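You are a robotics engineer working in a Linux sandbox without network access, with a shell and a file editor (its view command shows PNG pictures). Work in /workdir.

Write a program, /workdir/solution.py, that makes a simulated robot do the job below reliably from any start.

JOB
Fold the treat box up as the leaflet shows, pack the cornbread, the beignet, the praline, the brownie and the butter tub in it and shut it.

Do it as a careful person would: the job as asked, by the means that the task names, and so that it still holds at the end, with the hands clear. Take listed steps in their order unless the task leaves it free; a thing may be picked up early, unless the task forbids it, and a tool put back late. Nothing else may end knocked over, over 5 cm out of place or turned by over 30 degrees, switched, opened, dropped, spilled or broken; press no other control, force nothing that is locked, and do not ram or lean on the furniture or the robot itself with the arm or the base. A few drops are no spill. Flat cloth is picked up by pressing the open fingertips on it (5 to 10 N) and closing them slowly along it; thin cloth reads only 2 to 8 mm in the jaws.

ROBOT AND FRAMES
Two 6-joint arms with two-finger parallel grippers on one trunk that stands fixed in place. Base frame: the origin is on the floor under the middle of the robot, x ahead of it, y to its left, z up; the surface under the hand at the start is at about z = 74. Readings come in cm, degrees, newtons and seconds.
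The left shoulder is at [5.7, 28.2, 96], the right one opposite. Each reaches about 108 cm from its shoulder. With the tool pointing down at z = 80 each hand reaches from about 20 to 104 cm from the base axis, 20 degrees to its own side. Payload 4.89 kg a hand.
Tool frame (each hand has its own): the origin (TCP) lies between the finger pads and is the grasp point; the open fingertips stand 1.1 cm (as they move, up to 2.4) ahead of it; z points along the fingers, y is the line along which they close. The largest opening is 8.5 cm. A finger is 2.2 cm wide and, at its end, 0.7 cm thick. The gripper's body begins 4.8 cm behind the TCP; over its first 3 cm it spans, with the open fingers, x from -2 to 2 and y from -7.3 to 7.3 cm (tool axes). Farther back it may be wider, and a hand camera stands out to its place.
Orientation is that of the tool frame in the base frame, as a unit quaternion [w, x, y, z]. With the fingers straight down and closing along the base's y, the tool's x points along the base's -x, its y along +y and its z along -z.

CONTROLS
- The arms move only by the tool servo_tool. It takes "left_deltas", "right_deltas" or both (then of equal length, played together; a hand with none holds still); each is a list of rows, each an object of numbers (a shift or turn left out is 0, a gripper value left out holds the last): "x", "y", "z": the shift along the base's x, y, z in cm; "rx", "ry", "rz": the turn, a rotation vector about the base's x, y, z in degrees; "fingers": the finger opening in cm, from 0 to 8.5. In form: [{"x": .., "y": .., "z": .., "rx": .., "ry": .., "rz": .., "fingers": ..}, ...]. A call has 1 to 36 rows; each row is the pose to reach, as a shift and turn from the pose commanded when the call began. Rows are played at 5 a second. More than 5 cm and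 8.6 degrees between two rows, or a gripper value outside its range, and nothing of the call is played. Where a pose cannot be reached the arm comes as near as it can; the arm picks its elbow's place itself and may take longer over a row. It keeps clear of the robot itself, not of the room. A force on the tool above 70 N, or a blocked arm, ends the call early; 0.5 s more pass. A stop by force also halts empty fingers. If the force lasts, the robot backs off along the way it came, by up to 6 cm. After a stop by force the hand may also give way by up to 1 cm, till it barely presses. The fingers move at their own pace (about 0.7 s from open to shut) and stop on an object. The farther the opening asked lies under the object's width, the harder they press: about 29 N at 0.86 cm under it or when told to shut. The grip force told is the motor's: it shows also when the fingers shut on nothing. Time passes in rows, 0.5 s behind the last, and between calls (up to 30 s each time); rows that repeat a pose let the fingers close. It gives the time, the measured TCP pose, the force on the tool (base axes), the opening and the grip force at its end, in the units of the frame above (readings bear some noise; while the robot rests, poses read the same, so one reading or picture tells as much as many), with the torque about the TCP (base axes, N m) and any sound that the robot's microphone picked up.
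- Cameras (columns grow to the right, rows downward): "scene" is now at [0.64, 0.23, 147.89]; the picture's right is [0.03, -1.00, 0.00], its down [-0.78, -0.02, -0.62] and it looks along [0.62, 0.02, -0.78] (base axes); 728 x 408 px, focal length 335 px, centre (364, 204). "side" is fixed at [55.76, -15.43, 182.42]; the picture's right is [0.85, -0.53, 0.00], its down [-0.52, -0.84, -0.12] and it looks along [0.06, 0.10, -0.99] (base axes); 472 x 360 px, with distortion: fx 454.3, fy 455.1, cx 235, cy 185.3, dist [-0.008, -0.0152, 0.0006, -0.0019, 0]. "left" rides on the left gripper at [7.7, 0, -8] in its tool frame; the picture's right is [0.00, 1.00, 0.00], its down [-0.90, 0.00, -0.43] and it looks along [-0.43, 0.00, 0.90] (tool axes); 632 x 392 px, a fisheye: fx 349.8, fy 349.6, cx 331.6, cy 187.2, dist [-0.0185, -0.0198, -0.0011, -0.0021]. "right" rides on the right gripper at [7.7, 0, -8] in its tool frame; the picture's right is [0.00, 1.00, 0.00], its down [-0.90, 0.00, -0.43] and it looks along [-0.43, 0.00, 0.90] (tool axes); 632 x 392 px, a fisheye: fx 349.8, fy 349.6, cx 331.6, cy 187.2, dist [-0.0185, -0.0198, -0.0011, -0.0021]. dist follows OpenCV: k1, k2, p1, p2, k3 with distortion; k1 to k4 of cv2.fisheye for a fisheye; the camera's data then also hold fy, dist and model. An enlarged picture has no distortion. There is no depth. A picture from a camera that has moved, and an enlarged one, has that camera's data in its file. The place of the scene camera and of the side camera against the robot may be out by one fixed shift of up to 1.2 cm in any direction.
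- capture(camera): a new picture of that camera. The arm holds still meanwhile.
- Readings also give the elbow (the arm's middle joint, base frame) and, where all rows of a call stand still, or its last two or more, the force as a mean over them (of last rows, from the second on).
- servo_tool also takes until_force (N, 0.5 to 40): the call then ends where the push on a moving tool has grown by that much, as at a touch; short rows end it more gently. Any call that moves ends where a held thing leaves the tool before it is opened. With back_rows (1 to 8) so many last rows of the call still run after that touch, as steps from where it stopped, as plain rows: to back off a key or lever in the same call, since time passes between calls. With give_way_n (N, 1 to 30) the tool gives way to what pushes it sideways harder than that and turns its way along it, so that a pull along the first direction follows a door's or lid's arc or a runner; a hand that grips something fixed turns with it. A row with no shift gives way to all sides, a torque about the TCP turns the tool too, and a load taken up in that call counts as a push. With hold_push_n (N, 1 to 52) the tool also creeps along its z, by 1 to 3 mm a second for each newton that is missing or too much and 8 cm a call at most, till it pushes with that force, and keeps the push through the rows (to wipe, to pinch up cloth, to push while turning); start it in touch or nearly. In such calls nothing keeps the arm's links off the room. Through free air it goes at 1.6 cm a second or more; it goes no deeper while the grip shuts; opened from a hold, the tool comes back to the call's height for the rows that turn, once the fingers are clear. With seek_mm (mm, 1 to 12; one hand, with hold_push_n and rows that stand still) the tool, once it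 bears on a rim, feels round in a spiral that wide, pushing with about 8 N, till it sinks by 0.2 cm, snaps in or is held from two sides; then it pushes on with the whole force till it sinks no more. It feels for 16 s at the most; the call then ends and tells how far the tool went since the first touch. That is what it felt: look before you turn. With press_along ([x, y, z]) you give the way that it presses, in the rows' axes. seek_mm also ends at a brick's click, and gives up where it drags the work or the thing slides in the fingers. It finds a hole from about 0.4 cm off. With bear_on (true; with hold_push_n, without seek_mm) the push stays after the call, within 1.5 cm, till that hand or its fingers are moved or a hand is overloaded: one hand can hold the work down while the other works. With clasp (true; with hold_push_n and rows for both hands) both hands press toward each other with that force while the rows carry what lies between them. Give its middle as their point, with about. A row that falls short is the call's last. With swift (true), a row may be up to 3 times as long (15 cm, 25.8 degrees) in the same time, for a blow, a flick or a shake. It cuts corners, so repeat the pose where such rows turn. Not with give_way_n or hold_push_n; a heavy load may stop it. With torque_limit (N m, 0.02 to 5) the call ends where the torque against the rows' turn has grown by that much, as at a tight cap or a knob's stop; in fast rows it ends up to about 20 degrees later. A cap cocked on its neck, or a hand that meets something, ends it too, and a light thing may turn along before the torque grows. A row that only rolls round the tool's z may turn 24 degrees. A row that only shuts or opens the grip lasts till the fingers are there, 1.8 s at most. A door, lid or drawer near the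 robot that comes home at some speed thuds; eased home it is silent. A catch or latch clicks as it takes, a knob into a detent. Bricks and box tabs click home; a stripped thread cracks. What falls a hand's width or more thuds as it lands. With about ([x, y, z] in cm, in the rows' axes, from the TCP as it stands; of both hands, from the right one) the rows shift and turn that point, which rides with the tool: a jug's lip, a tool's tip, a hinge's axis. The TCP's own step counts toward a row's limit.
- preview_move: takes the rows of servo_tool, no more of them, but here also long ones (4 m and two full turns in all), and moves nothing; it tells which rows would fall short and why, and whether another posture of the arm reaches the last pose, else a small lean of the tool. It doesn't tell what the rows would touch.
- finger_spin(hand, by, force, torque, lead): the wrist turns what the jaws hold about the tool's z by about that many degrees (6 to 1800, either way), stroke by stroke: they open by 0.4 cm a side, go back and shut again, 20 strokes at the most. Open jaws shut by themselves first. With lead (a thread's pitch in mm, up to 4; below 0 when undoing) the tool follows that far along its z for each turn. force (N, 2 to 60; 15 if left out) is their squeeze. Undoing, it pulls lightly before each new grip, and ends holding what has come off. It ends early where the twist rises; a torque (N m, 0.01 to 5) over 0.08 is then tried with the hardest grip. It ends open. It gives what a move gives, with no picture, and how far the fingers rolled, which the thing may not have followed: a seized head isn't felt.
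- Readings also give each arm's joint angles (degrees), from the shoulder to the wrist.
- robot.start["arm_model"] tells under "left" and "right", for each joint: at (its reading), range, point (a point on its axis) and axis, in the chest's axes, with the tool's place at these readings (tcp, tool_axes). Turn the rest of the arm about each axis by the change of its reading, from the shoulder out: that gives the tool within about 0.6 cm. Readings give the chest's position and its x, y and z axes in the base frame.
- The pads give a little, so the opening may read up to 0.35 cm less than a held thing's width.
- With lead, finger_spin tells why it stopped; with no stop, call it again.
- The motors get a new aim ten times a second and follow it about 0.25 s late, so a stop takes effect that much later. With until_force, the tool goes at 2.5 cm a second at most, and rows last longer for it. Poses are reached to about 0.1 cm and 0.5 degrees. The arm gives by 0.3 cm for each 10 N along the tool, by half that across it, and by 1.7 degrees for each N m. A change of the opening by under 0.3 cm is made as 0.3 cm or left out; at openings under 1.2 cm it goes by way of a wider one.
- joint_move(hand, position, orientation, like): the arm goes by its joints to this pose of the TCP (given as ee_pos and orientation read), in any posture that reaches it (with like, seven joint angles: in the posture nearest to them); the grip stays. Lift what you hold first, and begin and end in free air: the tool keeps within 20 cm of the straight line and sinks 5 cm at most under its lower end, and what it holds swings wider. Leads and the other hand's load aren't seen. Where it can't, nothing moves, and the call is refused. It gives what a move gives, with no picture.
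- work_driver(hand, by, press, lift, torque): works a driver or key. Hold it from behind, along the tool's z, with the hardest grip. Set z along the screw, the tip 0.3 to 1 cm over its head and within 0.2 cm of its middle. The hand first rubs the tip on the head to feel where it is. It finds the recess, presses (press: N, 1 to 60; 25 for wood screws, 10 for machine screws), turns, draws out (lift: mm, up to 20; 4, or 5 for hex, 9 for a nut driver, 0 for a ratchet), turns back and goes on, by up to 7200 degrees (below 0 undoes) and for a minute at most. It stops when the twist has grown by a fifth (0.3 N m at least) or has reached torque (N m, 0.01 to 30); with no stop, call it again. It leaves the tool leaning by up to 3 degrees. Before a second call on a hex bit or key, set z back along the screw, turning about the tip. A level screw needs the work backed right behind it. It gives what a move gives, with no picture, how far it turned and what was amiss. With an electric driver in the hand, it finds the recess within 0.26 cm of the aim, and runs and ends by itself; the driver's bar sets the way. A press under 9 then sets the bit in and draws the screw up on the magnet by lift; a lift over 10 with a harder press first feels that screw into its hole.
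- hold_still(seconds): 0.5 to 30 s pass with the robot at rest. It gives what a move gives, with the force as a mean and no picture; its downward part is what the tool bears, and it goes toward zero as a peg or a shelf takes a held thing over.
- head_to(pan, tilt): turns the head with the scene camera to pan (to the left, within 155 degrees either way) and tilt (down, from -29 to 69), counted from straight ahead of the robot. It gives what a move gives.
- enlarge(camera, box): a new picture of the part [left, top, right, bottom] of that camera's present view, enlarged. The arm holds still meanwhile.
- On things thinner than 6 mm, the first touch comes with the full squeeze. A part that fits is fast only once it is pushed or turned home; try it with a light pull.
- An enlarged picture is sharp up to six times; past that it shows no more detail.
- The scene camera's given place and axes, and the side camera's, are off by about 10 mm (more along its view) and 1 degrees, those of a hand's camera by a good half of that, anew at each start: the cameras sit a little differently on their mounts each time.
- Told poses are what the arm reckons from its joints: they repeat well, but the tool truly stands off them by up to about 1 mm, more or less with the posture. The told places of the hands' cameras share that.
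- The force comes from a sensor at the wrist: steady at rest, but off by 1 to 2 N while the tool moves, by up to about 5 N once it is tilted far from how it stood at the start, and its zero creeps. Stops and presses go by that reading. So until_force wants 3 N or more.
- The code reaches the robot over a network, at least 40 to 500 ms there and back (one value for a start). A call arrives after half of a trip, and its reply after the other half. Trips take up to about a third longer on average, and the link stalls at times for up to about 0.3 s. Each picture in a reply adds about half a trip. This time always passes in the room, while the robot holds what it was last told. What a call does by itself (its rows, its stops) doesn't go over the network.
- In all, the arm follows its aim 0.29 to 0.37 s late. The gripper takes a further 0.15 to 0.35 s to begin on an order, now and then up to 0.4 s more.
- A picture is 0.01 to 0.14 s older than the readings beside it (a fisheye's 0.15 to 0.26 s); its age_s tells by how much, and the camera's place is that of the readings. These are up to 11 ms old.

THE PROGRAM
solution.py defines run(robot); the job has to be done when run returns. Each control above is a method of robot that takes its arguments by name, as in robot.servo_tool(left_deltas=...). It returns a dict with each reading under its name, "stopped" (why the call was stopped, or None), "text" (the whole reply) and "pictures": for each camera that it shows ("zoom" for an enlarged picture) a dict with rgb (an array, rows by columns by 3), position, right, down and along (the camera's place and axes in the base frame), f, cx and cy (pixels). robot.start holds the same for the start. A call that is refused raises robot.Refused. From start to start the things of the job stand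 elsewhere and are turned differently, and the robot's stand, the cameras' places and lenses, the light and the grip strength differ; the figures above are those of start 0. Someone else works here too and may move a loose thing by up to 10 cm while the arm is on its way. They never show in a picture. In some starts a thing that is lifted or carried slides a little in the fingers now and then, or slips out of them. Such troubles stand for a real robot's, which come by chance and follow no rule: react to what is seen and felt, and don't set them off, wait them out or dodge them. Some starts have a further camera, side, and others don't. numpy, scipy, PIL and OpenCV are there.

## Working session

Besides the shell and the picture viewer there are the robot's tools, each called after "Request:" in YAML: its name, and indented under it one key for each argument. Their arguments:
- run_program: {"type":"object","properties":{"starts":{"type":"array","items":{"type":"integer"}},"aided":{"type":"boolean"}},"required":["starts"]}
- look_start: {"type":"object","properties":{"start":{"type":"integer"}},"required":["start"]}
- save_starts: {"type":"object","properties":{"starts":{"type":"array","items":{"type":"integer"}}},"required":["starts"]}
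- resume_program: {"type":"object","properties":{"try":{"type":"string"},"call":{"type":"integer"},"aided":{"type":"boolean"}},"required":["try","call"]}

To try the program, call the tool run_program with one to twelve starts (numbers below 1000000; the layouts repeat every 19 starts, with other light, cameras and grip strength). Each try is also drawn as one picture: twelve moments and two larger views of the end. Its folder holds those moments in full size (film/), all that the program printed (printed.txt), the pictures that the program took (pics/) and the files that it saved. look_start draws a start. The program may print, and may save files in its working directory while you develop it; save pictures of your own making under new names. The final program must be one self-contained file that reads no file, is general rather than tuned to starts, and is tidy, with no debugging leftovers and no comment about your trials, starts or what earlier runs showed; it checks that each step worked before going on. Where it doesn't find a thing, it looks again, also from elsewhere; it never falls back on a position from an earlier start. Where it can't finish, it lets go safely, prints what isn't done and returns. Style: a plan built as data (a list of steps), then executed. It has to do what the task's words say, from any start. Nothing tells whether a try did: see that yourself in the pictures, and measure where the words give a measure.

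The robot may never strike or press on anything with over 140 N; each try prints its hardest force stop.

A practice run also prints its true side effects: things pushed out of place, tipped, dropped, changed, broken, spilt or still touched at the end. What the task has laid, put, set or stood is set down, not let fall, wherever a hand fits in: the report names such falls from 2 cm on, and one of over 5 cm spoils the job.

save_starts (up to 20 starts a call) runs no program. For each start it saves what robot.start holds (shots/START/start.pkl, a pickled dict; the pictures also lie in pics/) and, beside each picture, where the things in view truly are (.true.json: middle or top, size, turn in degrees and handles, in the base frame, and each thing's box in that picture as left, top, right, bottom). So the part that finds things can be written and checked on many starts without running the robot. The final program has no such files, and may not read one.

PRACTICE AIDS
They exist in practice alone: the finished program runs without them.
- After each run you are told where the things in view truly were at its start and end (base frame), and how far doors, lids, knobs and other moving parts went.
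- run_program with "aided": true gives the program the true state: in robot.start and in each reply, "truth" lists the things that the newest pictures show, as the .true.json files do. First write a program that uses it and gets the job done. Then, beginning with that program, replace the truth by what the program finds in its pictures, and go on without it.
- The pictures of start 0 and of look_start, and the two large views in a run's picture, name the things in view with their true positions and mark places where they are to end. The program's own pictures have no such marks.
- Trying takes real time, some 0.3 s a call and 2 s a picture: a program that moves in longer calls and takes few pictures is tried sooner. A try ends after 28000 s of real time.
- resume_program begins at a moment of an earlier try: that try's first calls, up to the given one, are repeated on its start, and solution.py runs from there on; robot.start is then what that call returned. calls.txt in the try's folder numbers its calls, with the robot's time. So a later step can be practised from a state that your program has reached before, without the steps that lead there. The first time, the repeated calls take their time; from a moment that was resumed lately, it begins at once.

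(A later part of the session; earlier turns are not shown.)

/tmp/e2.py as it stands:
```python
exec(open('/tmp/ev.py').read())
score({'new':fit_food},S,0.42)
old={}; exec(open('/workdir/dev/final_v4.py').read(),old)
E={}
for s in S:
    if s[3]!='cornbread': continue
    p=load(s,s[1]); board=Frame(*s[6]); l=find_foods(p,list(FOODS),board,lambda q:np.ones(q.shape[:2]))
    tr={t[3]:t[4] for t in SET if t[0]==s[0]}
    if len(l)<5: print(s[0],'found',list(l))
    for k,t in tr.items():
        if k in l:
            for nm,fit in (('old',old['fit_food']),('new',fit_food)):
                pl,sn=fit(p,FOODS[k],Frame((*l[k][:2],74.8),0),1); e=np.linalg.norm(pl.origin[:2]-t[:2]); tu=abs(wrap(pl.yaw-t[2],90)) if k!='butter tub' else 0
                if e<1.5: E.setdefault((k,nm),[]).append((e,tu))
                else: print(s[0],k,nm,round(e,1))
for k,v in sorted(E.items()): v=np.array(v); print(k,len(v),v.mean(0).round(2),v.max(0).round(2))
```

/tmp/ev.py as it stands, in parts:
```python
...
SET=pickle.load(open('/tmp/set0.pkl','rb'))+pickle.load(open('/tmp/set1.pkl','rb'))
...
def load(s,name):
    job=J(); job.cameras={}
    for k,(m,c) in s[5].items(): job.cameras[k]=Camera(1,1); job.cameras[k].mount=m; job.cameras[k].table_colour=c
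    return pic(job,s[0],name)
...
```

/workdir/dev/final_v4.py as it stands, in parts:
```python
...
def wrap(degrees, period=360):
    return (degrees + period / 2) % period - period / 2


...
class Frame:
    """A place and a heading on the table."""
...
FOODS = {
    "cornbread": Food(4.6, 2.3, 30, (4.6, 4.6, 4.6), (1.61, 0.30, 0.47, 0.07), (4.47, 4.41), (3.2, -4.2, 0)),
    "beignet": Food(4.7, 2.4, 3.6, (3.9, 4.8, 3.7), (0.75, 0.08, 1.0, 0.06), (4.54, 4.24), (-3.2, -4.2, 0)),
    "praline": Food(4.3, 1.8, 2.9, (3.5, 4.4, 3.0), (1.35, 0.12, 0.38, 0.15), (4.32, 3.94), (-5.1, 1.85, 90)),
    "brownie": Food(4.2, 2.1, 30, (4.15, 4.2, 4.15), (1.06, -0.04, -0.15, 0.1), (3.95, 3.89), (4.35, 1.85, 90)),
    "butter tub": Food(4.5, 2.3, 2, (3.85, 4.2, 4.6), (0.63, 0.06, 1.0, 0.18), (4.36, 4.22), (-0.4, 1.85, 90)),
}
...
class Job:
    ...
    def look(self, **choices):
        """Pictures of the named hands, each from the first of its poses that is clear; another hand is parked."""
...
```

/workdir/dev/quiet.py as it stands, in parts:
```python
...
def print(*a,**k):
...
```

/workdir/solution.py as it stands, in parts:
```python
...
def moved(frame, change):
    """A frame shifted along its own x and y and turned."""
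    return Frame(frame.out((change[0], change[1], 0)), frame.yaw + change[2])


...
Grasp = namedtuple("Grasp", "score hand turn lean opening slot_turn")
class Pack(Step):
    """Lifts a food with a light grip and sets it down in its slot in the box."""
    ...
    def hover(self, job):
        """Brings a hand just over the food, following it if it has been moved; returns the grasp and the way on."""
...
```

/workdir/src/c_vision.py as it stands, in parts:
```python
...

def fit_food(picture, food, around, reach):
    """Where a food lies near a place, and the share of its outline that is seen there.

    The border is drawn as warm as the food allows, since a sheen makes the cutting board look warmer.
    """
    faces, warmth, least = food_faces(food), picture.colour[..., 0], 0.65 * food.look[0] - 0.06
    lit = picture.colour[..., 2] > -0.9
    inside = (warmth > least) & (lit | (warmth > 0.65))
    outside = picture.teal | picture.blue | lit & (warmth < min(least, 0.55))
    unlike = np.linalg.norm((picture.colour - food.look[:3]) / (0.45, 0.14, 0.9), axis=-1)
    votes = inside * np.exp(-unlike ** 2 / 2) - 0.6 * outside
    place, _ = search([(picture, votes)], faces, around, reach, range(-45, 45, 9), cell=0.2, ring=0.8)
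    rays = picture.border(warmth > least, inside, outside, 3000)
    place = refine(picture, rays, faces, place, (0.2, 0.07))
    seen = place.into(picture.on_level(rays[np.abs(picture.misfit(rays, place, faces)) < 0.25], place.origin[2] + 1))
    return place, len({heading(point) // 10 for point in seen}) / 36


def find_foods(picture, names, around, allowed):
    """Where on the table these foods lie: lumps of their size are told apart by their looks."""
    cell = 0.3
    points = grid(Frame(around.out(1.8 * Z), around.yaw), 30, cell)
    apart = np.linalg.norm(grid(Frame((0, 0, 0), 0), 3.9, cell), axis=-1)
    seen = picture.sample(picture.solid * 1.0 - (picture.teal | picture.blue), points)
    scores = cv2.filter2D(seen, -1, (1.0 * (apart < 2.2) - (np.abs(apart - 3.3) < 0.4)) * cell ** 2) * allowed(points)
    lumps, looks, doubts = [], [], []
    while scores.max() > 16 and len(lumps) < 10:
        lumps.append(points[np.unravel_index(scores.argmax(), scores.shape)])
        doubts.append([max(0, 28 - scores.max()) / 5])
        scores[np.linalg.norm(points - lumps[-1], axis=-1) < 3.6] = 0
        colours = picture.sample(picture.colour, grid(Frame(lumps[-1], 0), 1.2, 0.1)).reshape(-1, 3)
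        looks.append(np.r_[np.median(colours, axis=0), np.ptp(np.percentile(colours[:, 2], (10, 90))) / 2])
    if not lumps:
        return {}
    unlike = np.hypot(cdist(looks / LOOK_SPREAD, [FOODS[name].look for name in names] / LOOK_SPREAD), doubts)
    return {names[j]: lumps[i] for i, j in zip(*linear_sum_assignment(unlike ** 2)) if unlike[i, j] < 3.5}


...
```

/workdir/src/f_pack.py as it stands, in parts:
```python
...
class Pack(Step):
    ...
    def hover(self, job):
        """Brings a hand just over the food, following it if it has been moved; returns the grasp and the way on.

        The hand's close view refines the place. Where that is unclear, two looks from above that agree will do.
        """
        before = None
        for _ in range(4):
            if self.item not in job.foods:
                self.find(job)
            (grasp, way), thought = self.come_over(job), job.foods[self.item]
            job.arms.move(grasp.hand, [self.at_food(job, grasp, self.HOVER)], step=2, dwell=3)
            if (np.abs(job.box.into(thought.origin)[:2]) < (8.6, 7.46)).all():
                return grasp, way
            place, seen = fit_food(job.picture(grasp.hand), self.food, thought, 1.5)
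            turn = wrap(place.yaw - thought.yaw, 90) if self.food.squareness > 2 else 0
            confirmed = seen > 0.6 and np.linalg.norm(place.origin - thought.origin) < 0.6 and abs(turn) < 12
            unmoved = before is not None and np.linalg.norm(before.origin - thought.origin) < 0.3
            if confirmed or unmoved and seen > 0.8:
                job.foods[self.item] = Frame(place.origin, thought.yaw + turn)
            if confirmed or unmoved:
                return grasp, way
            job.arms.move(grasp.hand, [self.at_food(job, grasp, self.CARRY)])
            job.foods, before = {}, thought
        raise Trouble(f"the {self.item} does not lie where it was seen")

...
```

```bash
cd /workdir; cat > /tmp/e3.py <<'EOF'
exec(open('/tmp/ev.py').read())
import inspect
src=open('/workdir/src/c_vision.py').read(); src=src[src.index('def fit_food'):src.index('def find_foods')]
old={}; exec(open('/workdir/dev/final_v4.py').read(),old)
fits={'old':old['fit_food']}
for cap in (0.52,0.58,0.63,0.7,2):
    g=dict(globals()); exec(src.replace("0.65 * food.look[0] - 0.06",f"min(0.65 * food.look[0] - 0.06,{cap})"),g); fits[cap]=g['fit_food']
E={}; rng=np.random.default_rng(0)
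for s in S:
    t=s[4]; p=load(s,s[2]); f=FOODS[s[3]]; around=Frame((*(t[:2]+rng.normal(0,0.15,2)),74.8),t[2]+rng.normal(0,3))
    if s[3]!='butter tub':
      for nm,fit in fits.items():
        pl,sn=fit(p,f,around,1.5); e=np.linalg.norm(pl.origin[:2]-t[:2])
        if e<1.2: E.setdefault(('close',s[3],str(nm)),[]).append((e,abs(wrap(pl.yaw-t[2],90)),1-sn))
    if s[3]!='cornbread': continue
    p=load(s,s[1]); board=Frame(*s[6]); l=find_foods(p,list(FOODS),board,lambda q:np.ones(q.shape[:2]))
    for k,t in {t[3]:t[4] for t in SET if t[0]==s[0]}.items():
        if k in('praline','brownie','beignet'):
            for nm,fit in fits.items():
                pl,sn=fit(p,FOODS[k],Frame((*l[k][:2],74.8),0),1); E.setdefault(('over',k,str(nm)),[]).append((np.linalg.norm(pl.origin[:2]-t[:2]),abs(wrap(pl.yaw-t[2],90)),1-sn))
for k,v in sorted(E.items()):
    v=np.array(v)
    if k[1]!='beignet' or k[2] in('old','2'): print(*k,len(v),v.mean(0).round(2),v.max(0).round(2))
EOF
time python3 /tmp/e3.py
```

```text
close beignet 2 28 [0.2  4.41 0.02] [0.38 9.48 0.11]
close beignet old 28 [0.2  3.71 0.04] [0.41 9.01 0.31]
close brownie 0.52 28 [0.16 0.24 0.01] [0.27 0.68 0.22]
close brownie 0.58 28 [0.16 0.27 0.01] [0.29 0.76 0.17]
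close brownie 0.63 28 [0.17 0.32 0.02] [0.3  0.78 0.19]
close brownie 0.7 28 [0.17 0.32 0.02] [0.3  0.78 0.19]
close brownie 2 28 [0.17 0.32 0.02] [0.3  0.78 0.19]
close brownie old 28 [0.21 0.38 0.22] [0.43 1.08 0.42]
close cornbread 0.52 28 [0.21 0.31 0.  ] [0.5  0.63 0.06]
close cornbread 0.58 28 [0.21 0.32 0.  ] [0.51 0.76 0.  ]
close cornbread 0.63 28 [0.21 0.28 0.  ] [0.51 0.87 0.  ]
close cornbread 0.7 28 [0.2  0.26 0.  ] [0.52 0.84 0.  ]
close cornbread 2 28 [0.21 0.33 0.01] [0.54 0.93 0.17]
close cornbread old 28 [0.23 0.44 0.06] [0.77 4.05 0.61]
close praline 0.52 32 [0.18 2.31 0.01] [0.32 4.69 0.08]
close praline 0.58 32 [0.18 2.35 0.  ] [0.32 5.21 0.06]
close praline 0.63 32 [0.18 2.59 0.  ] [0.32 5.39 0.03]
close praline 0.7 32 [0.18 2.94 0.  ] [0.33 7.49 0.06]
close praline 2 32 [0.19 4.18 0.01] [0.36 8.86 0.08]
close praline old 32 [0.2  5.71 0.1 ] [ 0.45 16.57  0.36]
over beignet 2 29 [0.13 3.73 0.  ] [0.28 6.8  0.  ]
over beignet old 29 [0.14 2.   0.  ] [0.26 4.57 0.  ]
over brownie 0.52 29 [0.14 0.29 0.02] [0.28 0.84 0.11]
over brownie 0.58 29 [0.14 0.3  0.  ] [0.27 0.94 0.03]
over brownie 0.63 29 [0.14 0.38 0.  ] [0.29 3.27 0.03]
over brownie 0.7 29 [0.14 0.38 0.  ] [0.29 3.27 0.03]
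over brownie 2 29 [0.14 0.38 0.  ] [0.29 3.27 0.03]
over brownie old 29 [0.14 0.3  0.01] [0.27 0.83 0.17]
over praline 0.52 29 [0.14 5.75 0.02] [ 0.27 16.53  0.17]
over praline 0.58 29 [0.14 7.29 0.  ] [ 0.28 17.97  0.08]
over praline 0.63 29 [0.14 7.5  0.01] [ 0.27 17.9   0.08]
over praline 0.7 29 [0.14 8.26 0.03] [ 0.28 19.32  0.14]
over praline 2 29 [0.18 6.28 0.15] [ 0.34 19.82  0.22]
over praline old 29 [0.14 2.49 0.  ] [ 0.26 10.57  0.  ]
real	0m44.878s
user	0m42.540s
sys	0m2.032s
```

```bash
cd /workdir; python3 - <<'EOF'
def sub(f,a,b):
    s=open(f).read(); assert s.count(a)==1,(f,a,s.count(a)); open(f,'w').write(s.replace(a,b))
sub('src/c_vision.py','0.65 * food.look[0] - 0.06','min(0.56 * food.look[0], 0.58)')
sub('src/c_vision.py','lit & (warmth < min(least, 0.55))','lit & (warmth < least)')
sub('src/f_pack.py','abs(turn) < 12','abs(turn) < 20')
EOF
python3 /tmp/e2.py | grep -v "old')"; cat src/[a-g]_*.py > solution.py; cp solution.py dev/final_v5.py; grep -n "capture" runs/101_start222/calls.txt | sed -n '72,78p'
```

```text
194 | 420_right | corn | new:-0.51,+0.03 t-1 s1.00
201 | 562_right | butt | new:-1.70,+0.85 t+0 s0.14
206 | 586_right | butt | new:-1.49,+1.01 t+0 s0.08
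217 | 555_right | butt | new:+1.55,+0.44 t+0 s0.00
192 | 424_right | corn | new:+2.10,-2.26 t-2 s0.83
204 | 547_left | brow | new:-2.34,+0.79 t+10 s0.25
193 | 463_right | corn | new:+1.62,-2.57 t+0 s0.86
205 | 464_right | beig | new:+2.84,+0.59 t+2 s1.00
new {'corn': (0.4, 3.09, 0.83, 0.98), 'beig': (0.29, 2.9, 0.86, 0.98), 'pral': (0.18, 0.32, 0.83, 0.99), 'brow': (0.24, 2.47, 0.25, 0.96), 'butt': (0.33, 1.9, 0.0, 0.89)}
('beignet', 'new') 29 [0.13 3.69] [0.29 6.79]
('brownie', 'new') 29 [0.14 0.42] [0.29 2.17]
('butter tub', 'new') 29 [0.15 0.  ] [0.25 0.  ]
('cornbread', 'new') 30 [0.15 0.73] [0.25 1.36]
('praline', 'new') 29 [0.14 5.52] [ 0.28 13.17]
358:358 744.9 s capture
359:359 745.0 s capture
367:367 768.7 s capture
368:368 768.8 s capture
371:371 774.5 s capture
374:374 782.7 s capture
378:378 790.7 s capture
```

```bash
cd /workdir; cat > /tmp/m.py <<'EOF'
exec(open('/workdir/solution.py').read())
from unittest.mock import MagicMock
def trial(views, closes):
    global fit_food
    job=MagicMock(); job.foods={}; job.box=Frame((0,-50,74),0); p=Pack('praline'); looks=iter(views); cl=iter(closes); n=[0]
    def find(j): n[0]+=1; j.foods={'praline':Frame((*next(looks),74.8),0)}
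    p.find=find; p.come_over=lambda j:(Grasp(0,'left',0,0,5,0),[])
    def fit_food(pic,food,around,reach):
        d,s=next(cl); return moved(around,(d,0,0)),s
    try: p.hover(job); print(n,job.foods['praline'].origin)
    except Trouble as t: print(n,t)
trial([(30,10)]*4,[(0.2,0.9)]*4)
trial([(30,10)]*4,[(0.9,0.3)]*4)
trial([(30,10),(36,10),(36,10)],[(1.5,0.1),(0.1,1)])
trial([(30,10)]*4,[(0.9,0.95)]*4)
trial([(30+i,10) for i in range(4)],[(0.9,0.1)]*4)
EOF
python3 /tmp/m.py
```

```text
[1] [30.2 10.  74.8]
[2] [30.  10.  74.8]
[2] [36.1 10.  74.8]
[2] [30.9 10.  74.8]
[4] the praline does not lie where it was seen
```

Request:
run_program:
  starts: [241,221,223,224,225,226,227,228,229,230,260]

```text
start 241: the program ran to its end; ended at 1113 s after 543 calls; force stops 0; side effects: none; picture: runs/103_start241/film.png
truly, at the start (base frame, cm): treat box middle [42.9, -24.2, 74.1], turned 172.0 degrees; cornbread middle [32.0, 27.7, 75.9], turned -86.0 degrees; treat box inside top [42.9, -24.3, 74.2], turned 172.0 degrees; beignet middle [32.1, 11.7, 76.0], turned -87.0 degrees; praline middle [40.2, 23.7, 75.7], turned -70.0 degrees; brownie middle [32.1, 19.7, 75.8], turned -96.0 degrees; butter tub middle [40.3, 15.7, 75.9], turned -90.0 degrees; box leaflet middle [58.1, 16.4, 87.3], turned -90.0 degrees; treat box left side middle [54.1, -25.7, 74.1], turned to -0.0 degrees (shut 90.0, open 0.0); treat box left front ear middle [55.5, -15.6, 74.1], turned to -0.0 degrees (shut 90.0, open 0.0); treat box front wall middle [44.3, -14.1, 74.1], turned to -0.0 degrees (shut 90.0, open 0.0); treat box left back ear middle [52.7, -35.7, 74.1], turned to 0.0 degrees (shut 90.0, open 0.0); treat box wall top middle [44.7, -11.2, 74.1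], turned to -0.0 degrees (shut 90.0, open 0.0); teal cutting board middle [36.1, 19.7, 74.4], turned -90.0 degrees; treat box inner wall middle [45.1, -8.3, 74.1], turned to -0.0 degrees (shut 90.0, open 0.0); door lever middle [72.2, 61.1, 102.1], turned to -0.0 degrees (shut 0.0, open 40.0)
truly, at the end (base frame, cm): treat box middle [39.9, -15.4, 74.1], turned -170.0 degrees; cornbread middle [43.8, -19.3, 75.3], turned -173.0 degrees; treat box inside top [39.9, -15.6, 74.2], turned -170.0 degrees; beignet middle [37.4, -20.5, 75.4], turned -80.0 degrees; praline middle [34.4, -14.6, 75.1], turned -80.0 degrees; brownie middle [44.1, -13.0, 75.2], turned -170.0 degrees; butter tub middle [38.9, -13.9, 75.3], turned -112.0 degrees; treat box back wall middle [41.2, -22.9, 76.8], turned to 87.8 degrees (shut 90.0, open 0.0); treat box right back ear middle [35.5, -23.5, 76.7], turned to 89.6 degrees (shut 90.0, open 0.0); treat box lid middle [40.0, -16.0, 79.5], turned to 92.3 degrees (shut 90.0, open 0.0); treat box left back ear middle [46.7, -21.6, 76.7], turned to 89.6 degrees (shut 90.0, open 0.0); box leaflet middle [58.1, 16.4, 87.3], turned -90.0 degrees; treat box right lid wing middle [32.1, -17.0, 77.4], turned to 98.2 degrees (shut 90.0, open 0.0); treat box left lid wing middle [47.8, -14.3, 77.4], turned to 98.0 degrees (shut 90.0, open 0.0); teal cutting board middle [36.1, 19.7, 74.4], turned -90.0 degrees; treat box right side middle [31.5, -16.9, 76.8], turned to 91.2 degrees (shut 90.0, open 0.0)
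truly, parts that move: treat box left side turns from 90 (shut) to 0 (open) degrees: -0 at the start, -0 to 158.2 on the way, 91.2 at the end; treat box left front ear turns from 90 (shut) to 0 (open) degrees: -0 at the start, -61.3 to 151 on the way, 89.6 at the end; treat box front wall turns from 90 (shut) to 0 (open) degrees: -0 at the start, -0.1 to 90.5 on the way, 89.5 at the end; treat box left back ear turns from 90 (shut) to 0 (open) degrees: 0 at the start, -61.3 to 155.5 on the way, 89.6 at the end; treat box wall top turns from 90 (shut) to 0 (open) degrees: -0 at the start, -0 to 103.2 on the way, 88 at the end; treat box inner wall turns from 90 (shut) to 0 (open) degrees: -0 at the start, -0 to 106.3 on the way, 91.2 at the end; door lever turns from 0 (shut) to 40 (open) degrees: -0 at the start, -0 to -0 on the way, -0 at the end; treat box left lid wing turns from 90 (shut) to 0 (open) degrees: 0 at the start, 0 to 167.4 on the way, 98 at the end
find the table, the cutting board and the blank
slide the blank to where both hands reach it
fold up the far side
fold up the near side
fold in the near back ear
fold in the far back ear
fold in the near front ear
fold in the far front ear
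fold up the front wall
roll the inner wall over the ears
press the tabs home
slide the tray up to the cutting board
fold up the far wing
fold up the near wing
fold up the flap
lift the lid off the table
fold up the back wall
pack the cornbread
pack the beignet
pack the praline
pack the brownie
pack the butter tub
shut the lid
take the hands clear
The box is folded, packed and shut.

start 221: the program ran to its end; ended at 1452 s after 589 calls; force stops 0; side effects: none; picture: runs/103_start221/film.png
truly, at the start (base frame, cm): treat box middle [38.8, -23.6, 74.1], turned 176.0 degrees; cornbread middle [26.3, 21.7, 75.9], turned -84.0 degrees; treat box inside top [38.8, -23.7, 74.2], turned 176.0 degrees; beignet middle [26.9, 5.7, 76.0], turned -85.0 degrees; praline middle [34.6, 18.0, 75.7], turned -68.0 degrees; brownie middle [26.6, 13.7, 75.8], turned -94.0 degrees; butter tub middle [34.9, 10.0, 75.9], turned -88.0 degrees; box leaflet middle [51.8, 21.3, 87.3], turned -92.0 degrees; treat box left front ear middle [50.7, -14.1, 74.1], turned to -0.0 degrees (shut 90.0, open 0.0); teal cutting board middle [30.6, 13.9, 74.4], turned -88.0 degrees; treat box left side middle [50.1, -24.3, 74.1], turned to -0.0 degrees (shut 90.0, open 0.0); treat box front wall middle [39.4, -13.4, 74.1], turned to -0.0 degrees (shut 90.0, open 0.0); treat box wall top middle [39.6, -10.5, 74.1], turned to -0.0 degrees (shut 90.0, open 0.0); treat box inner wall middle [39.8, -7.6, 74.1], turned to -0.0 degrees (shut 90.0, open 0.0); treat box left back ear middle [49.5, -34.4, 74.1], turned to 0.0 degrees (shut 90.0, open 0.0); treat box back wall middle [38.2, -33.7, 74.1], turned to -0.0 degrees (shut 90.0, open 0.0)
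truly, at the end (base frame, cm): treat box middle [32.0, -13.6, 74.1], turned -151.0 degrees; cornbread middle [37.0, -15.8, 75.3], turned -153.0 degrees; treat box inside top [32.1, -13.7, 74.2], turned -151.0 degrees; beignet middle [31.5, -19.1, 75.4], turned -61.0 degrees; praline middle [26.8, -14.4, 75.1], turned -61.0 degrees; brownie middle [35.2, -9.9, 75.2], turned -151.0 degrees; butter tub middle [31.0, -12.2, 75.3], turned -105.0 degrees; box leaflet middle [51.8, 21.3, 87.3], turned -92.0 degrees; treat box back wall middle [35.7, -20.2, 76.8], turned to 87.8 degrees (shut 90.0, open 0.0); treat box right back ear middle [30.6, -22.7, 76.8], turned to 89.5 degrees (shut 90.0, open 0.0); treat box left back ear middle [40.5, -17.2, 76.7], turned to 89.6 degrees (shut 90.0, open 0.0); treat box lid middle [32.3, -14.1, 79.5], turned to 92.3 degrees (shut 90.0, open 0.0); treat box right lid wing middle [25.2, -17.7, 77.4], turned to 98.8 degrees (shut 90.0, open 0.0); treat box left lid wing middle [39.1, -9.9, 77.4], turned to 98.9 degrees (shut 90.0, open 0.0); treat box right side middle [24.5, -17.8, 76.8], turned to 89.3 degrees (shut 90.0, open 0.0); treat box left side middle [39.5, -9.4, 76.8], turned to 91.1 degrees (shut 90.0, open 0.0)
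truly, parts that move: treat box left front ear turns from 90 (shut) to 0 (open) degrees: -0 at the start, -61.1 to 153.6 on the way, 89.6 at the end; treat box left side turns from 90 (shut) to 0 (open) degrees: -0 at the start, -0 to 158.1 on the way, 91.1 at the end; treat box front wall turns from 90 (shut) to 0 (open) degrees: -0 at the start, -0.1 to 90.5 on the way, 89.5 at the end; treat box wall top turns from 90 (shut) to 0 (open) degrees: -0 at the start, -0 to 102.6 on the way, 88 at the end; treat box inner wall turns from 90 (shut) to 0 (open) degrees: -0 at the start, -0 to 106.4 on the way, 91.3 at the end; treat box left back ear turns from 90 (shut) to 0 (open) degrees: 0 at the start, -61.1 to 153.5 on the way, 89.6 at the end; treat box back wall turns from 90 (shut) to 0 (open) degrees: -0 at the start, -0.1 to 90.4 on the way, 87.8 at the end; treat box left lid wing turns from 90 (shut) to 0 (open) degrees: 0 at the start, 0 to 168 on the way, 98.9 at the end
find the table, the cutting board and the blank
slide the blank to where both hands reach it
fold up the far side
fold up the near side
fold in the near back ear
fold in the far back ear
fold in the near front ear
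fold in the far front ear
fold up the front wall
roll the inner wall over the ears
press the tabs home
slide the tray up to the cutting board
fold up the far wing
fold up the near wing
fold up the flap
lift the lid off the table
fold up the back wall
pack the cornbread
pack the beignet
pack the praline
pack the brownie
pack the butter tub
shut the lid
take the hands clear
The box is folded, packed and shut.

start 223: the program ran to its end; ended at 1105 s after 571 calls; force stops 0; side effects: none; picture: runs/103_start223/film.png
truly, at the start (base frame, cm): treat box middle [40.4, -17.8, 74.1], turned 151.0 degrees; cornbread middle [32.8, 25.8, 75.9], turned -88.0 degrees; treat box inside top [40.3, -17.9, 74.2], turned 151.0 degrees; beignet middle [32.3, 9.8, 76.0], turned -89.0 degrees; praline middle [40.9, 21.5, 75.7], turned -72.0 degrees; brownie middle [32.5, 17.8, 75.8], turned -98.0 degrees; butter tub middle [40.6, 13.6, 75.9], turned -92.0 degrees; box leaflet middle [56.9, 25.5, 87.3], turned -90.0 degrees; treat box left front ear middle [55.2, -14.4, 74.1], turned to -0.0 degrees (shut 90.0, open 0.0); treat box left side middle [50.3, -23.3, 74.1], turned to -0.0 degrees (shut 90.0, open 0.0); treat box front wall middle [45.4, -8.9, 74.1], turned to -0.0 degrees (shut 90.0, open 0.0); treat box wall top middle [46.8, -6.3, 74.1], turned to -0.0 degrees (shut 90.0, open 0.0); treat box inner wall middle [48.2, -3.8, 74.1], turned to -0.0 degrees (shut 90.0, open 0.0); teal cutting board middle [36.5, 17.7, 74.4], turned -92.0 degrees; treat box left back ear middle [45.3, -32.1, 74.1], turned to 0.0 degrees (shut 90.0, open 0.0); treat box back wall middle [35.4, -26.7, 74.1], turned to -0.0 degrees (shut 90.0, open 0.0)
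truly, at the end (base frame, cm): treat box middle [45.0, -6.7, 74.1], turned 180.0 degrees; cornbread middle [48.3, -11.4, 75.3], turned -92.0 degrees; treat box inside top [45.0, -6.8, 74.2], turned 180.0 degrees; beignet middle [41.7, -11.2, 75.4], turned -91.0 degrees; praline middle [40.1, -5.1, 75.1], turned -91.0 degrees; brownie middle [49.5, -5.1, 75.2], turned -90.0 degrees; butter tub middle [44.6, -5.2, 75.3], turned -108.0 degrees; box leaflet middle [56.9, 25.5, 87.3], turned -90.0 degrees; treat box back wall middle [44.9, -14.3, 76.8], turned to 87.8 degrees (shut 90.0, open 0.0); treat box right back ear middle [39.3, -13.9, 76.7], turned to 89.6 degrees (shut 90.0, open 0.0); teal cutting board middle [36.5, 17.7, 74.4], turned -92.0 degrees; treat box left back ear middle [50.6, -14.0, 76.7], turned to 89.6 degrees (shut 90.0, open 0.0); treat box lid middle [45.0, -7.2, 79.4], turned to 92.6 degrees (shut 90.0, open 0.0); treat box right lid wing middle [37.1, -6.8, 77.4], turned to 98.2 degrees (shut 90.0, open 0.0); treat box right side middle [36.5, -6.6, 76.8], turned to 91.2 degrees (shut 90.0, open 0.0); treat box left lid wing middle [52.9, -7.0, 77.4], turned to 99.0 degrees (shut 90.0, open 0.0)
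truly, parts that move: treat box left front ear turns from 90 (shut) to 0 (open) degrees: -0 at the start, -62.7 to 150.1 on the way, 89.6 at the end; treat box left side turns from 90 (shut) to 0 (open) degrees: -0 at the start, -0 to 158.6 on the way, 91.2 at the end; treat box front wall turns from 90 (shut) to 0 (open) degrees: -0 at the start, -0.1 to 90.5 on the way, 89.5 at the end; treat box wall top turns from 90 (shut) to 0 (open) degrees: -0 at the start, -0 to 103.1 on the way, 87.8 at the end; treat box inner wall turns from 90 (shut) to 0 (open) degrees: -0 at the start, -0 to 108.1 on the way, 91.4 at the end; treat box left back ear turns from 90 (shut) to 0 (open) degrees: 0 at the start, -62.7 to 155.2 on the way, 89.6 at the end; treat box back wall turns from 90 (shut) to 0 (open) degrees: -0 at the start, -0.2 to 90.5 on the way, 87.8 at the end; treat box left lid wing turns from 90 (shut) to 0 (open) degrees: 0 at the start, 0 to 169.1 on the way, 99 at the end
find the table, the cutting board and the blank
slide the blank to where both hands reach it
fold up the far side
fold up the near side
fold in the near back ear
fold in the far back ear
fold in the near front ear
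fold in the far front ear
fold up the front wall
roll the inner wall over the ears
press the tabs home
slide the tray up to the cutting board
fold up the far wing
fold up the near wing
fold up the flap
lift the lid off the table
fold up the back wall
pack the cornbread
pack the beignet
pack the praline
pack the brownie
pack the butter tub
shut the lid
take the hands clear
The box is folded, packed and shut.

start 224: the program ran to its end; ended at 1101 s after 535 calls; force stops 0; side effects: none; picture: runs/103_start224/film.png
truly, at the start (base frame, cm): treat box middle [40.6, -24.0, 74.1], turned -153.0 degrees; cornbread middle [28.3, 22.5, 75.9], turned -86.0 degrees; treat box inside top [40.6, -24.1, 74.2], turned -153.0 degrees; beignet middle [28.3, 6.5, 76.0], turned -87.0 degrees; praline middle [36.5, 18.5, 75.7], turned -70.0 degrees; brownie middle [28.3, 14.5, 75.8], turned -96.0 degrees; butter tub middle [36.5, 10.5, 75.9], turned -90.0 degrees; box leaflet middle [51.9, 20.5, 87.3], turned -90.0 degrees; treat box left back ear middle [55.2, -27.8, 74.1], turned to 0.0 degrees (shut 90.0, open 0.0); treat box left lid wing middle [59.1, -37.3, 74.1], turned to 0.0 degrees (shut 90.0, open 0.0); treat box left side middle [50.6, -18.8, 74.1], turned to -0.0 degrees (shut 90.0, open 0.0); treat box back wall middle [45.2, -33.0, 74.1], turned to -0.0 degrees (shut 90.0, open 0.0); treat box lid middle [49.7, -41.7, 74.1], turned to 0.0 degrees (shut 90.0, open 0.0); treat box lid flap middle [54.0, -50.1, 74.1], turned to 0.0 degrees (shut 90.0, open 0.0); treat box left front ear middle [46.0, -9.8, 74.1], turned to -0.0 degrees (shut 90.0, open 0.0); treat box right lid wing middle [40.7, -46.8, 74.1], turned to 0.0 degrees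 (shut 90.0, open 0.0)
truly, at the end (base frame, cm): treat box middle [32.1, -12.7, 74.1], turned -150.0 degrees; cornbread middle [37.2, -15.0, 75.3], turned -151.0 degrees; treat box inside top [32.2, -12.8, 74.2], turned -150.0 degrees; beignet middle [31.5, -18.0, 75.4], turned -146.0 degrees; praline middle [26.6, -13.6, 75.1], turned -60.0 degrees; brownie middle [34.7, -9.1, 75.2], turned -149.0 degrees; butter tub middle [30.9, -11.6, 75.3], turned -107.0 degrees; box leaflet middle [51.9, 20.5, 87.3], turned -90.0 degrees; treat box back wall middle [35.9, -19.2, 76.8], turned to 87.8 degrees (shut 90.0, open 0.0); treat box right back ear middle [30.9, -21.8, 76.7], turned to 89.6 degrees (shut 90.0, open 0.0); treat box left back ear middle [40.7, -16.1, 76.8], turned to 89.5 degrees (shut 90.0, open 0.0); treat box lid middle [32.4, -13.2, 79.5], turned to 92.2 degrees (shut 90.0, open 0.0); treat box right lid wing middle [25.4, -16.9, 77.4], turned to 98.0 degrees (shut 90.0, open 0.0); treat box right side middle [24.8, -17.0, 76.8], turned to 91.1 degrees (shut 90.0, open 0.0); treat box left lid wing middle [39.1, -8.9, 77.4], turned to 97.7 degrees (shut 90.0, open 0.0); teal cutting board middle [32.3, 14.5, 74.4], turned -90.0 degrees
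truly, parts that move: treat box left back ear turns from 90 (shut) to 0 (open) degrees: 0 at the start, -66.7 to 152.7 on the way, 89.5 at the end; treat box left lid wing turns from 90 (shut) to 0 (open) degrees: 0 at the start, 0 to 167.1 on the way, 97.7 at the end; treat box left side turns from 90 (shut) to 0 (open) degrees: -0 at the start, -0 to 159.7 on the way, 90.1 at the end; treat box back wall turns from 90 (shut) to 0 (open) degrees: -0 at the start, -0.5 to 90.5 on the way, 87.8 at the end; treat box lid turns from 90 (shut) to 0 (open) degrees: 0 at the start, -0.2 to 92.2 on the way, 92.2 at the end; treat box lid flap turns from 90 (shut) to 0 (open) degrees: 0 at the start, 0 to 111 on the way, 87.6 at the end; treat box left front ear turns from 90 (shut) to 0 (open) degrees: -0 at the start, -66.8 to 148.6 on the way, 89.6 at the end; treat box right lid wing turns from 90 (shut) to 0 (open) degrees: 0 at the start, 0 to 167.4 on the way, 98 at the end
find the table, the cutting board and the blank
slide the blank to where both hands reach it
fold up the far side
fold up the near side
fold in the near back ear
fold in the far back ear
fold in the near front ear
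fold in the far front ear
fold up the front wall
roll the inner wall over the ears
press the tabs home
slide the tray up to the cutting board
fold up the far wing
fold up the near wing
fold up the flap
lift the lid off the table
fold up the back wall
pack the cornbread
pack the beignet
  a move fell short
pack the praline
pack the brownie
pack the butter tub
shut the lid
take the hands clear
The box is folded, packed and shut.

start 225: the program ran to its end; ended at 1239 s after 568 calls; force stops 0; side effects: none; picture: runs/103_start225/film.png
truly, at the start (base frame, cm): treat box middle [42.3, -21.7, 74.1], turned 157.0 degrees; cornbread middle [26.1, 21.6, 75.9], turned -83.0 degrees; treat box inside top [42.2, -21.8, 74.2], turned 157.0 degrees; beignet middle [26.9, 5.6, 76.0], turned -84.0 degrees; praline middle [34.5, 18.0, 75.7], turned -67.0 degrees; brownie middle [26.5, 13.6, 75.8], turned -93.0 degrees; butter tub middle [34.9, 10.0, 75.9], turned -87.0 degrees; box leaflet middle [51.9, 20.5, 87.3], turned -90.0 degrees; treat box left side middle [52.7, -26.1, 74.1], turned to -0.0 degrees (shut 90.0, open 0.0); treat box left front ear middle [56.6, -16.7, 74.1], turned to -0.0 degrees (shut 90.0, open 0.0); treat box left back ear middle [48.7, -35.4, 74.1], turned to 0.0 degrees (shut 90.0, open 0.0); teal cutting board middle [30.5, 13.8, 74.4], turned -87.0 degrees; treat box front wall middle [46.2, -12.3, 74.1], turned to -0.0 degrees (shut 90.0, open 0.0); treat box wall top middle [47.4, -9.6, 74.1], turned to -0.0 degrees (shut 90.0, open 0.0); treat box inner wall middle [48.5, -6.9, 74.1], turned to -0.0 degrees (shut 90.0, open 0.0); treat box left lid wing middle [43.9, -44.4, 74.1], turned to 0.0 degrees (shut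 90.0, open 0.0)
truly, at the end (base frame, cm): treat box middle [31.9, -13.5, 74.1], turned -150.0 degrees; cornbread middle [36.7, -15.8, 75.3], turned -152.0 degrees; treat box inside top [32.0, -13.7, 74.2], turned -150.0 degrees; beignet middle [31.2, -18.7, 75.4], turned -59.0 degrees; praline middle [26.5, -14.1, 75.1], turned -60.0 degrees; brownie middle [34.7, -9.7, 75.2], turned -149.0 degrees; butter tub middle [30.9, -12.3, 75.3], turned -109.0 degrees; box leaflet middle [51.9, 20.5, 87.3], turned -90.0 degrees; treat box back wall middle [35.7, -20.1, 76.8], turned to 87.8 degrees (shut 90.0, open 0.0); treat box right back ear middle [30.5, -22.7, 76.8], turned to 89.5 degrees (shut 90.0, open 0.0); treat box left back ear middle [40.5, -17.0, 76.8], turned to 89.5 degrees (shut 90.0, open 0.0); treat box lid middle [32.2, -14.0, 79.5], turned to 92.2 degrees (shut 90.0, open 0.0); treat box right lid wing middle [25.1, -17.7, 77.4], turned to 98.5 degrees (shut 90.0, open 0.0); treat box left lid wing middle [38.9, -9.8, 77.4], turned to 98.1 degrees (shut 90.0, open 0.0); treat box right side middle [24.4, -17.8, 76.8], turned to 90.0 degrees (shut 90.0, open 0.0); treat box left side middle [39.4, -9.3, 76.8], turned to 89.3 degrees (shut 90.0, open 0.0)
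truly, parts that move: treat box left side turns from 90 (shut) to 0 (open) degrees: -0 at the start, -0 to 159.9 on the way, 89.3 at the end; treat box left front ear turns from 90 (shut) to 0 (open) degrees: -0 at the start, -67.4 to 147.3 on the way, 89.6 at the end; treat box left back ear turns from 90 (shut) to 0 (open) degrees: 0 at the start, -67.3 to 152.3 on the way, 89.5 at the end; treat box front wall turns from 90 (shut) to 0 (open) degrees: -0 at the start, -0.1 to 90.5 on the way, 89.5 at the end; treat box wall top turns from 90 (shut) to 0 (open) degrees: -0 at the start, -0 to 102.3 on the way, 87.7 at the end; treat box inner wall turns from 90 (shut) to 0 (open) degrees: -0 at the start, -0 to 107.2 on the way, 91.6 at the end; treat box left lid wing turns from 90 (shut) to 0 (open) degrees: 0 at the start, 0 to 167.4 on the way, 98.1 at the end; treat box lid turns from 90 (shut) to 0 (open) degrees: 0 at the start, -0.3 to 92.2 on the way, 92.2 at the end
find the table, the cutting board and the blank
slide the blank to where both hands reach it
fold up the far side
fold up the near side
fold in the near back ear
fold in the far back ear
fold in the near front ear
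fold in the far front ear
fold up the front wall
roll the inner wall over the ears
press the tabs home
slide the tray up to the cutting board
fold up the far wing
fold up the near wing
fold up the flap
lift the lid off the table
fold up the back wall
pack the cornbread
pack the beignet
pack the praline
pack the brownie
pack the butter tub
shut the lid
take the hands clear
The box is folded, packed and shut.

start 226: the program ran to its end; ended at 1137 s after 572 calls; force stops 0; side effects: none; picture: runs/103_start226/film.png
truly, at the start (base frame, cm): treat box middle [41.5, -21.8, 74.1], turned 175.0 degrees; cornbread middle [32.2, 30.6, 75.9], turned -85.0 degrees; treat box inside top [41.5, -21.9, 74.2], turned 175.0 degrees; beignet middle [32.4, 14.6, 76.0], turned -86.0 degrees; praline middle [40.5, 26.8, 75.7], turned -69.0 degrees; brownie middle [32.3, 22.6, 75.8], turned -95.0 degrees; butter tub middle [40.6, 18.8, 75.9], turned -89.0 degrees; treat box left front ear middle [53.7, -12.8, 74.1], turned to -0.0 degrees (shut 90.0, open 0.0); treat box left side middle [52.8, -22.9, 74.1], turned to -0.0 degrees (shut 90.0, open 0.0); treat box front wall middle [42.5, -11.7, 74.1], turned to -0.0 degrees (shut 90.0, open 0.0); treat box wall top middle [42.8, -8.8, 74.1], turned to -0.0 degrees (shut 90.0, open 0.0); treat box inner wall middle [43.0, -5.9, 74.1], turned to -0.0 degrees (shut 90.0, open 0.0); door lever middle [72.2, 71.1, 102.1], turned to -0.0 degrees (shut 0.0, open 40.0); box leaflet middle [57.0, 24.0, 87.3], turned -91.0 degrees; treat box left back ear middle [51.8, -32.9, 74.1], turned to 0.0 degrees (shut 90.0, open 0.0); treat box right front ear middle [31.2, -10.6, 74.1], turned to -0.0 degrees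 (shut 90.0, open 0.0)
truly, at the end (base frame, cm): treat box middle [43.4, -6.2, 74.1], turned 179.0 degrees; cornbread middle [46.5, -10.7, 75.3], turned -93.0 degrees; treat box inside top [43.4, -6.3, 74.2], turned 179.0 degrees; beignet middle [40.1, -10.5, 75.4], turned -90.0 degrees; praline middle [38.3, -4.3, 75.1], turned -90.0 degrees; brownie middle [47.5, -4.5, 75.2], turned -90.0 degrees; butter tub middle [42.8, -4.5, 75.3], turned -111.0 degrees; box leaflet middle [57.0, 24.0, 87.3], turned -91.0 degrees; teal cutting board middle [36.3, 22.7, 74.4], turned -89.0 degrees; treat box back wall middle [43.3, -13.8, 76.8], turned to 87.8 degrees (shut 90.0, open 0.0); treat box right back ear middle [37.6, -13.4, 76.8], turned to 89.5 degrees (shut 90.0, open 0.0); treat box left back ear middle [49.0, -13.5, 76.7], turned to 89.6 degrees (shut 90.0, open 0.0); treat box lid middle [43.4, -6.8, 79.5], turned to 92.4 degrees (shut 90.0, open 0.0); treat box right lid wing middle [35.5, -6.3, 77.4], turned to 97.7 degrees (shut 90.0, open 0.0); treat box left lid wing middle [51.3, -6.5, 77.4], turned to 98.8 degrees (shut 90.0, open 0.0); treat box right side middle [34.8, -6.1, 76.8], turned to 89.3 degrees (shut 90.0, open 0.0)
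truly, parts that move: treat box left front ear turns from 90 (shut) to 0 (open) degrees: -0 at the start, -63.3 to 150.1 on the way, 89.6 at the end; treat box left side turns from 90 (shut) to 0 (open) degrees: -0 at the start, -0 to 158.7 on the way, 91.2 at the end; treat box front wall turns from 90 (shut) to 0 (open) degrees: -0 at the start, -0.1 to 90.4 on the way, 89.5 at the end; treat box wall top turns from 90 (shut) to 0 (open) degrees: -0 at the start, -0 to 102.4 on the way, 87.7 at the end; treat box inner wall turns from 90 (shut) to 0 (open) degrees: -0 at the start, -0 to 106.6 on the way, 91.5 at the end; door lever turns from 0 (shut) to 40 (open) degrees: -0 at the start, -0 to -0 on the way, -0 at the end; treat box left back ear turns from 90 (shut) to 0 (open) degrees: 0 at the start, -63.2 to 155 on the way, 89.6 at the end; treat box right front ear turns from 90 (shut) to 0 (open) degrees: -0 at the start, -55.6 to 156.3 on the way, 89.6 at the end
find the table, the cutting board and the blank
slide the blank to where both hands reach it
fold up the far side
fold up the near side
fold in the near back ear
fold in the far back ear
fold in the near front ear
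fold in the far front ear
fold up the front wall
roll the inner wall over the ears
press the tabs home
slide the tray up to the cutting board
fold up the far wing
fold up the near wing
fold up the flap
lift the lid off the table
fold up the back wall
pack the cornbread
pack the beignet
pack the praline
pack the brownie
pack the butter tub
shut the lid
take the hands clear
The box is folded, packed and shut.

start 227: the program ran to its end; ended at 1143 s after 567 calls; force stops 0; side effects: none; picture: runs/103_start227/film.png
truly, at the start (base frame, cm): treat box middle [40.1, -23.0, 74.1], turned 154.0 degrees; cornbread middle [26.8, 20.2, 75.9], turned -84.0 degrees; treat box inside top [40.0, -23.1, 74.2], turned 154.0 degrees; beignet middle [27.3, 4.2, 76.0], turned -85.0 degrees; praline middle [35.2, 16.5, 75.7], turned -68.0 degrees; brownie middle [27.1, 12.2, 75.8], turned -94.0 degrees; butter tub middle [35.4, 8.5, 75.9], turned -88.0 degrees; box leaflet middle [53.0, 21.3, 87.3], turned -91.0 degrees; treat box left front ear middle [54.6, -18.7, 74.1], turned to -0.0 degrees (shut 90.0, open 0.0); teal cutting board middle [31.1, 12.4, 74.4], turned -88.0 degrees; treat box left side middle [50.2, -27.9, 74.1], turned to -0.0 degrees (shut 90.0, open 0.0); treat box inner wall middle [47.0, -8.6, 74.1], turned to -0.0 degrees (shut 90.0, open 0.0); treat box wall top middle [45.8, -11.2, 74.1], turned to -0.0 degrees (shut 90.0, open 0.0); treat box left back ear middle [45.8, -37.0, 74.1], turned to 0.0 degrees (shut 90.0, open 0.0); treat box front wall middle [44.5, -13.8, 74.1], turned to -0.0 degrees (shut 90.0, open 0.0); treat box right front ear middle [34.3, -8.9, 74.1], turned to -0.0 degrees (shut 90.0, open 0.0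)
truly, at the end (base frame, cm): treat box middle [32.5, -15.0, 74.1], turned -151.0 degrees; cornbread middle [37.3, -17.3, 75.3], turned -152.0 degrees; treat box inside top [32.5, -15.1, 74.2], turned -151.0 degrees; beignet middle [31.8, -20.2, 75.4], turned -61.0 degrees; praline middle [27.0, -15.8, 75.1], turned -62.0 degrees; brownie middle [35.2, -11.5, 75.2], turned -151.0 degrees; butter tub middle [31.4, -13.7, 75.3], turned -104.0 degrees; box leaflet middle [53.0, 21.3, 87.3], turned -91.0 degrees; treat box back wall middle [36.1, -21.6, 76.8], turned to 87.8 degrees (shut 90.0, open 0.0); treat box right back ear middle [31.0, -24.1, 76.8], turned to 89.5 degrees (shut 90.0, open 0.0); treat box left back ear middle [40.9, -18.6, 76.7], turned to 89.6 degrees (shut 90.0, open 0.0); treat box lid middle [32.7, -15.5, 79.5], turned to 92.5 degrees (shut 90.0, open 0.0); treat box right lid wing middle [25.6, -19.0, 77.4], turned to 97.2 degrees (shut 90.0, open 0.0); treat box left lid wing middle [39.5, -11.3, 77.4], turned to 98.0 degrees (shut 90.0, open 0.0); treat box right side middle [24.9, -19.1, 76.8], turned to 90.3 degrees (shut 90.0, open 0.0); treat box left side middle [40.0, -10.9, 76.8], turned to 91.2 degrees (shut 90.0, open 0.0)
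truly, parts that move: treat box left front ear turns from 90 (shut) to 0 (open) degrees: -0 at the start, -60.7 to 150.2 on the way, 89.6 at the end; treat box left side turns from 90 (shut) to 0 (open) degrees: -0 at the start, -0 to 158 on the way, 91.2 at the end; treat box inner wall turns from 90 (shut) to 0 (open) degrees: -0 at the start, -0 to 105.7 on the way, 91.4 at the end; treat box wall top turns from 90 (shut) to 0 (open) degrees: -0 at the start, -0.2 to 102.7 on the way, 87.9 at the end; treat box left back ear turns from 90 (shut) to 0 (open) degrees: 0 at the start, -60.7 to 151.8 on the way, 89.6 at the end; treat box front wall turns from 90 (shut) to 0 (open) degrees: -0 at the start, -0.5 to 90.5 on the way, 89.5 at the end; treat box right front ear turns from 90 (shut) to 0 (open) degrees: -0 at the start, -46.2 to 154.6 on the way, 89.6 at the end; treat box lid turns from 90 (shut) to 0 (open) degrees: 0 at the start, -0.1 to 92.5 on the way, 92.5 at the end
find the table, the cutting board and the blank
slide the blank to where both hands reach it
fold up the far side
fold up the near side
fold in the near back ear
fold in the far back ear
fold in the near front ear
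fold in the far front ear
fold up the front wall
roll the inner wall over the ears
press the tabs home
slide the tray up to the cutting board
fold up the far wing
fold up the near wing
fold up the flap
lift the lid off the table
fold up the back wall
pack the cornbread
pack the beignet
pack the praline
pack the brownie
pack the butter tub
shut the lid
take the hands clear
The box is folded, packed and shut.

start 228: the program ran to its end; ended at 1186 s after 600 calls; force stops 0; side effects: none; picture: runs/103_start228/film.png
truly, at the start (base frame, cm): treat box middle [77.2, -12.7, 74.1], turned -167.0 degrees; cornbread middle [38.9, 13.5, 75.9], turned -42.0 degrees; treat box inside top [77.3, -12.8, 74.2], turned -167.0 degrees; beignet middle [50.0, 1.9, 76.0], turned -43.0 degrees; praline middle [47.6, 16.3, 75.7], turned -26.0 degrees; brownie middle [44.4, 7.7, 75.8], turned -52.0 degrees; butter tub middle [53.1, 10.5, 75.9], turned -46.0 degrees; box leaflet middle [58.8, 30.4, 87.3], turned -45.0 degrees; treat box right side middle [66.2, -15.3, 74.1], turned to -0.0 degrees (shut 90.0, open 0.0); treat box right front ear middle [63.9, -5.4, 74.1], turned to -0.0 degrees (shut 90.0, open 0.0); treat box right back ear middle [68.6, -25.1, 74.1], turned to 0.0 degrees (shut 90.0, open 0.0); teal cutting board middle [47.3, 10.5, 74.4], turned -46.0 degrees; treat box right lid wing middle [71.9, -34.9, 74.1], turned to 0.0 degrees (shut 90.0, open 0.0); treat box front wall middle [74.9, -2.8, 74.1], turned to -0.0 degrees (shut 90.0, open 0.0); treat box back wall middle [79.6, -22.6, 74.1], turned to -0.0 degrees (shut 90.0, open 0.0); treat box wall top middle [74.2, 0.1, 74.1], turned to -0.0 degrees (shut 90.0, open 0.0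)
truly, at the end (base frame, cm): treat box middle [69.3, -3.8, 74.1], turned -145.0 degrees; cornbread middle [74.3, -5.7, 75.3], turned -55.0 degrees; beignet middle [69.0, -9.5, 75.4], turned -55.0 degrees; praline middle [64.1, -5.3, 75.1], turned -55.0 degrees; brownie middle [71.9, 0.2, 75.2], turned -55.0 degrees; butter tub middle [68.0, -2.7, 75.3], turned -58.0 degrees; box leaflet middle [58.8, 30.4, 87.3], turned -45.0 degrees; door lever middle [36.1, 73.1, 102.1], turned to -0.0 degrees (shut 0.0, open 40.0); teal cutting board middle [47.3, 10.5, 74.4], turned -46.0 degrees; treat box right lid wing middle [62.8, -8.6, 77.4], turned to 96.8 degrees (shut 90.0, open 0.0); treat box right side middle [62.2, -8.7, 76.8], turned to 90.0 degrees (shut 90.0, open 0.0)
truly, parts that move: treat box right side turns from 90 (shut) to 0 (open) degrees: -0 at the start, -0.1 to 153.9 on the way, 90 at the end; treat box right front ear turns from 90 (shut) to 0 (open) degrees: -0 at the start, -44.9 to 154.6 on the way, 89.6 at the end; treat box right back ear turns from 90 (shut) to 0 (open) degrees: 0 at the start, -44.8 to 154.6 on the way, 89.5 at the end; treat box right lid wing turns from 90 (shut) to 0 (open) degrees: 0 at the start, -0.3 to 165.4 on the way, 96.8 at the end; treat box front wall turns from 90 (shut) to 0 (open) degrees: -0 at the start, -0.5 to 90.5 on the way, 89.5 at the end; treat box back wall turns from 90 (shut) to 0 (open) degrees: -0 at the start, -0.6 to 90.5 on the way, 87.8 at the end; treat box wall top turns from 90 (shut) to 0 (open) degrees: -0 at the start, -0.2 to 102.5 on the way, 87.9 at the end; treat box left lid wing turns from 90 (shut) to 0 (open) degrees: 0 at the start, 0 to 167.3 on the way, 97.9 at the end
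find the table, the cutting board and the blank
slide the blank to where both hands reach it
fold up the far side
fold up the near side
fold in the near back ear
fold in the far back ear
fold in the near front ear
fold in the far front ear
fold up the front wall
roll the inner wall over the ears
press the tabs home
slide the tray up to the cutting board
fold up the far wing
fold up the near wing
fold up the flap
lift the lid off the table
fold up the back wall
pack the cornbread
pack the beignet
pack the praline
pack the brownie
  a move ended early (stopped in row 6 (left hand): the held thing left the tool; the commanded pose is now the measured one)
pack the butter tub
shut the lid
take the hands clear
The box is folded, packed and shut.

start 229: the program ran to its end; ended at 1340 s after 565 calls; force stops 0; side effects: none; picture: runs/103_start229/film.png
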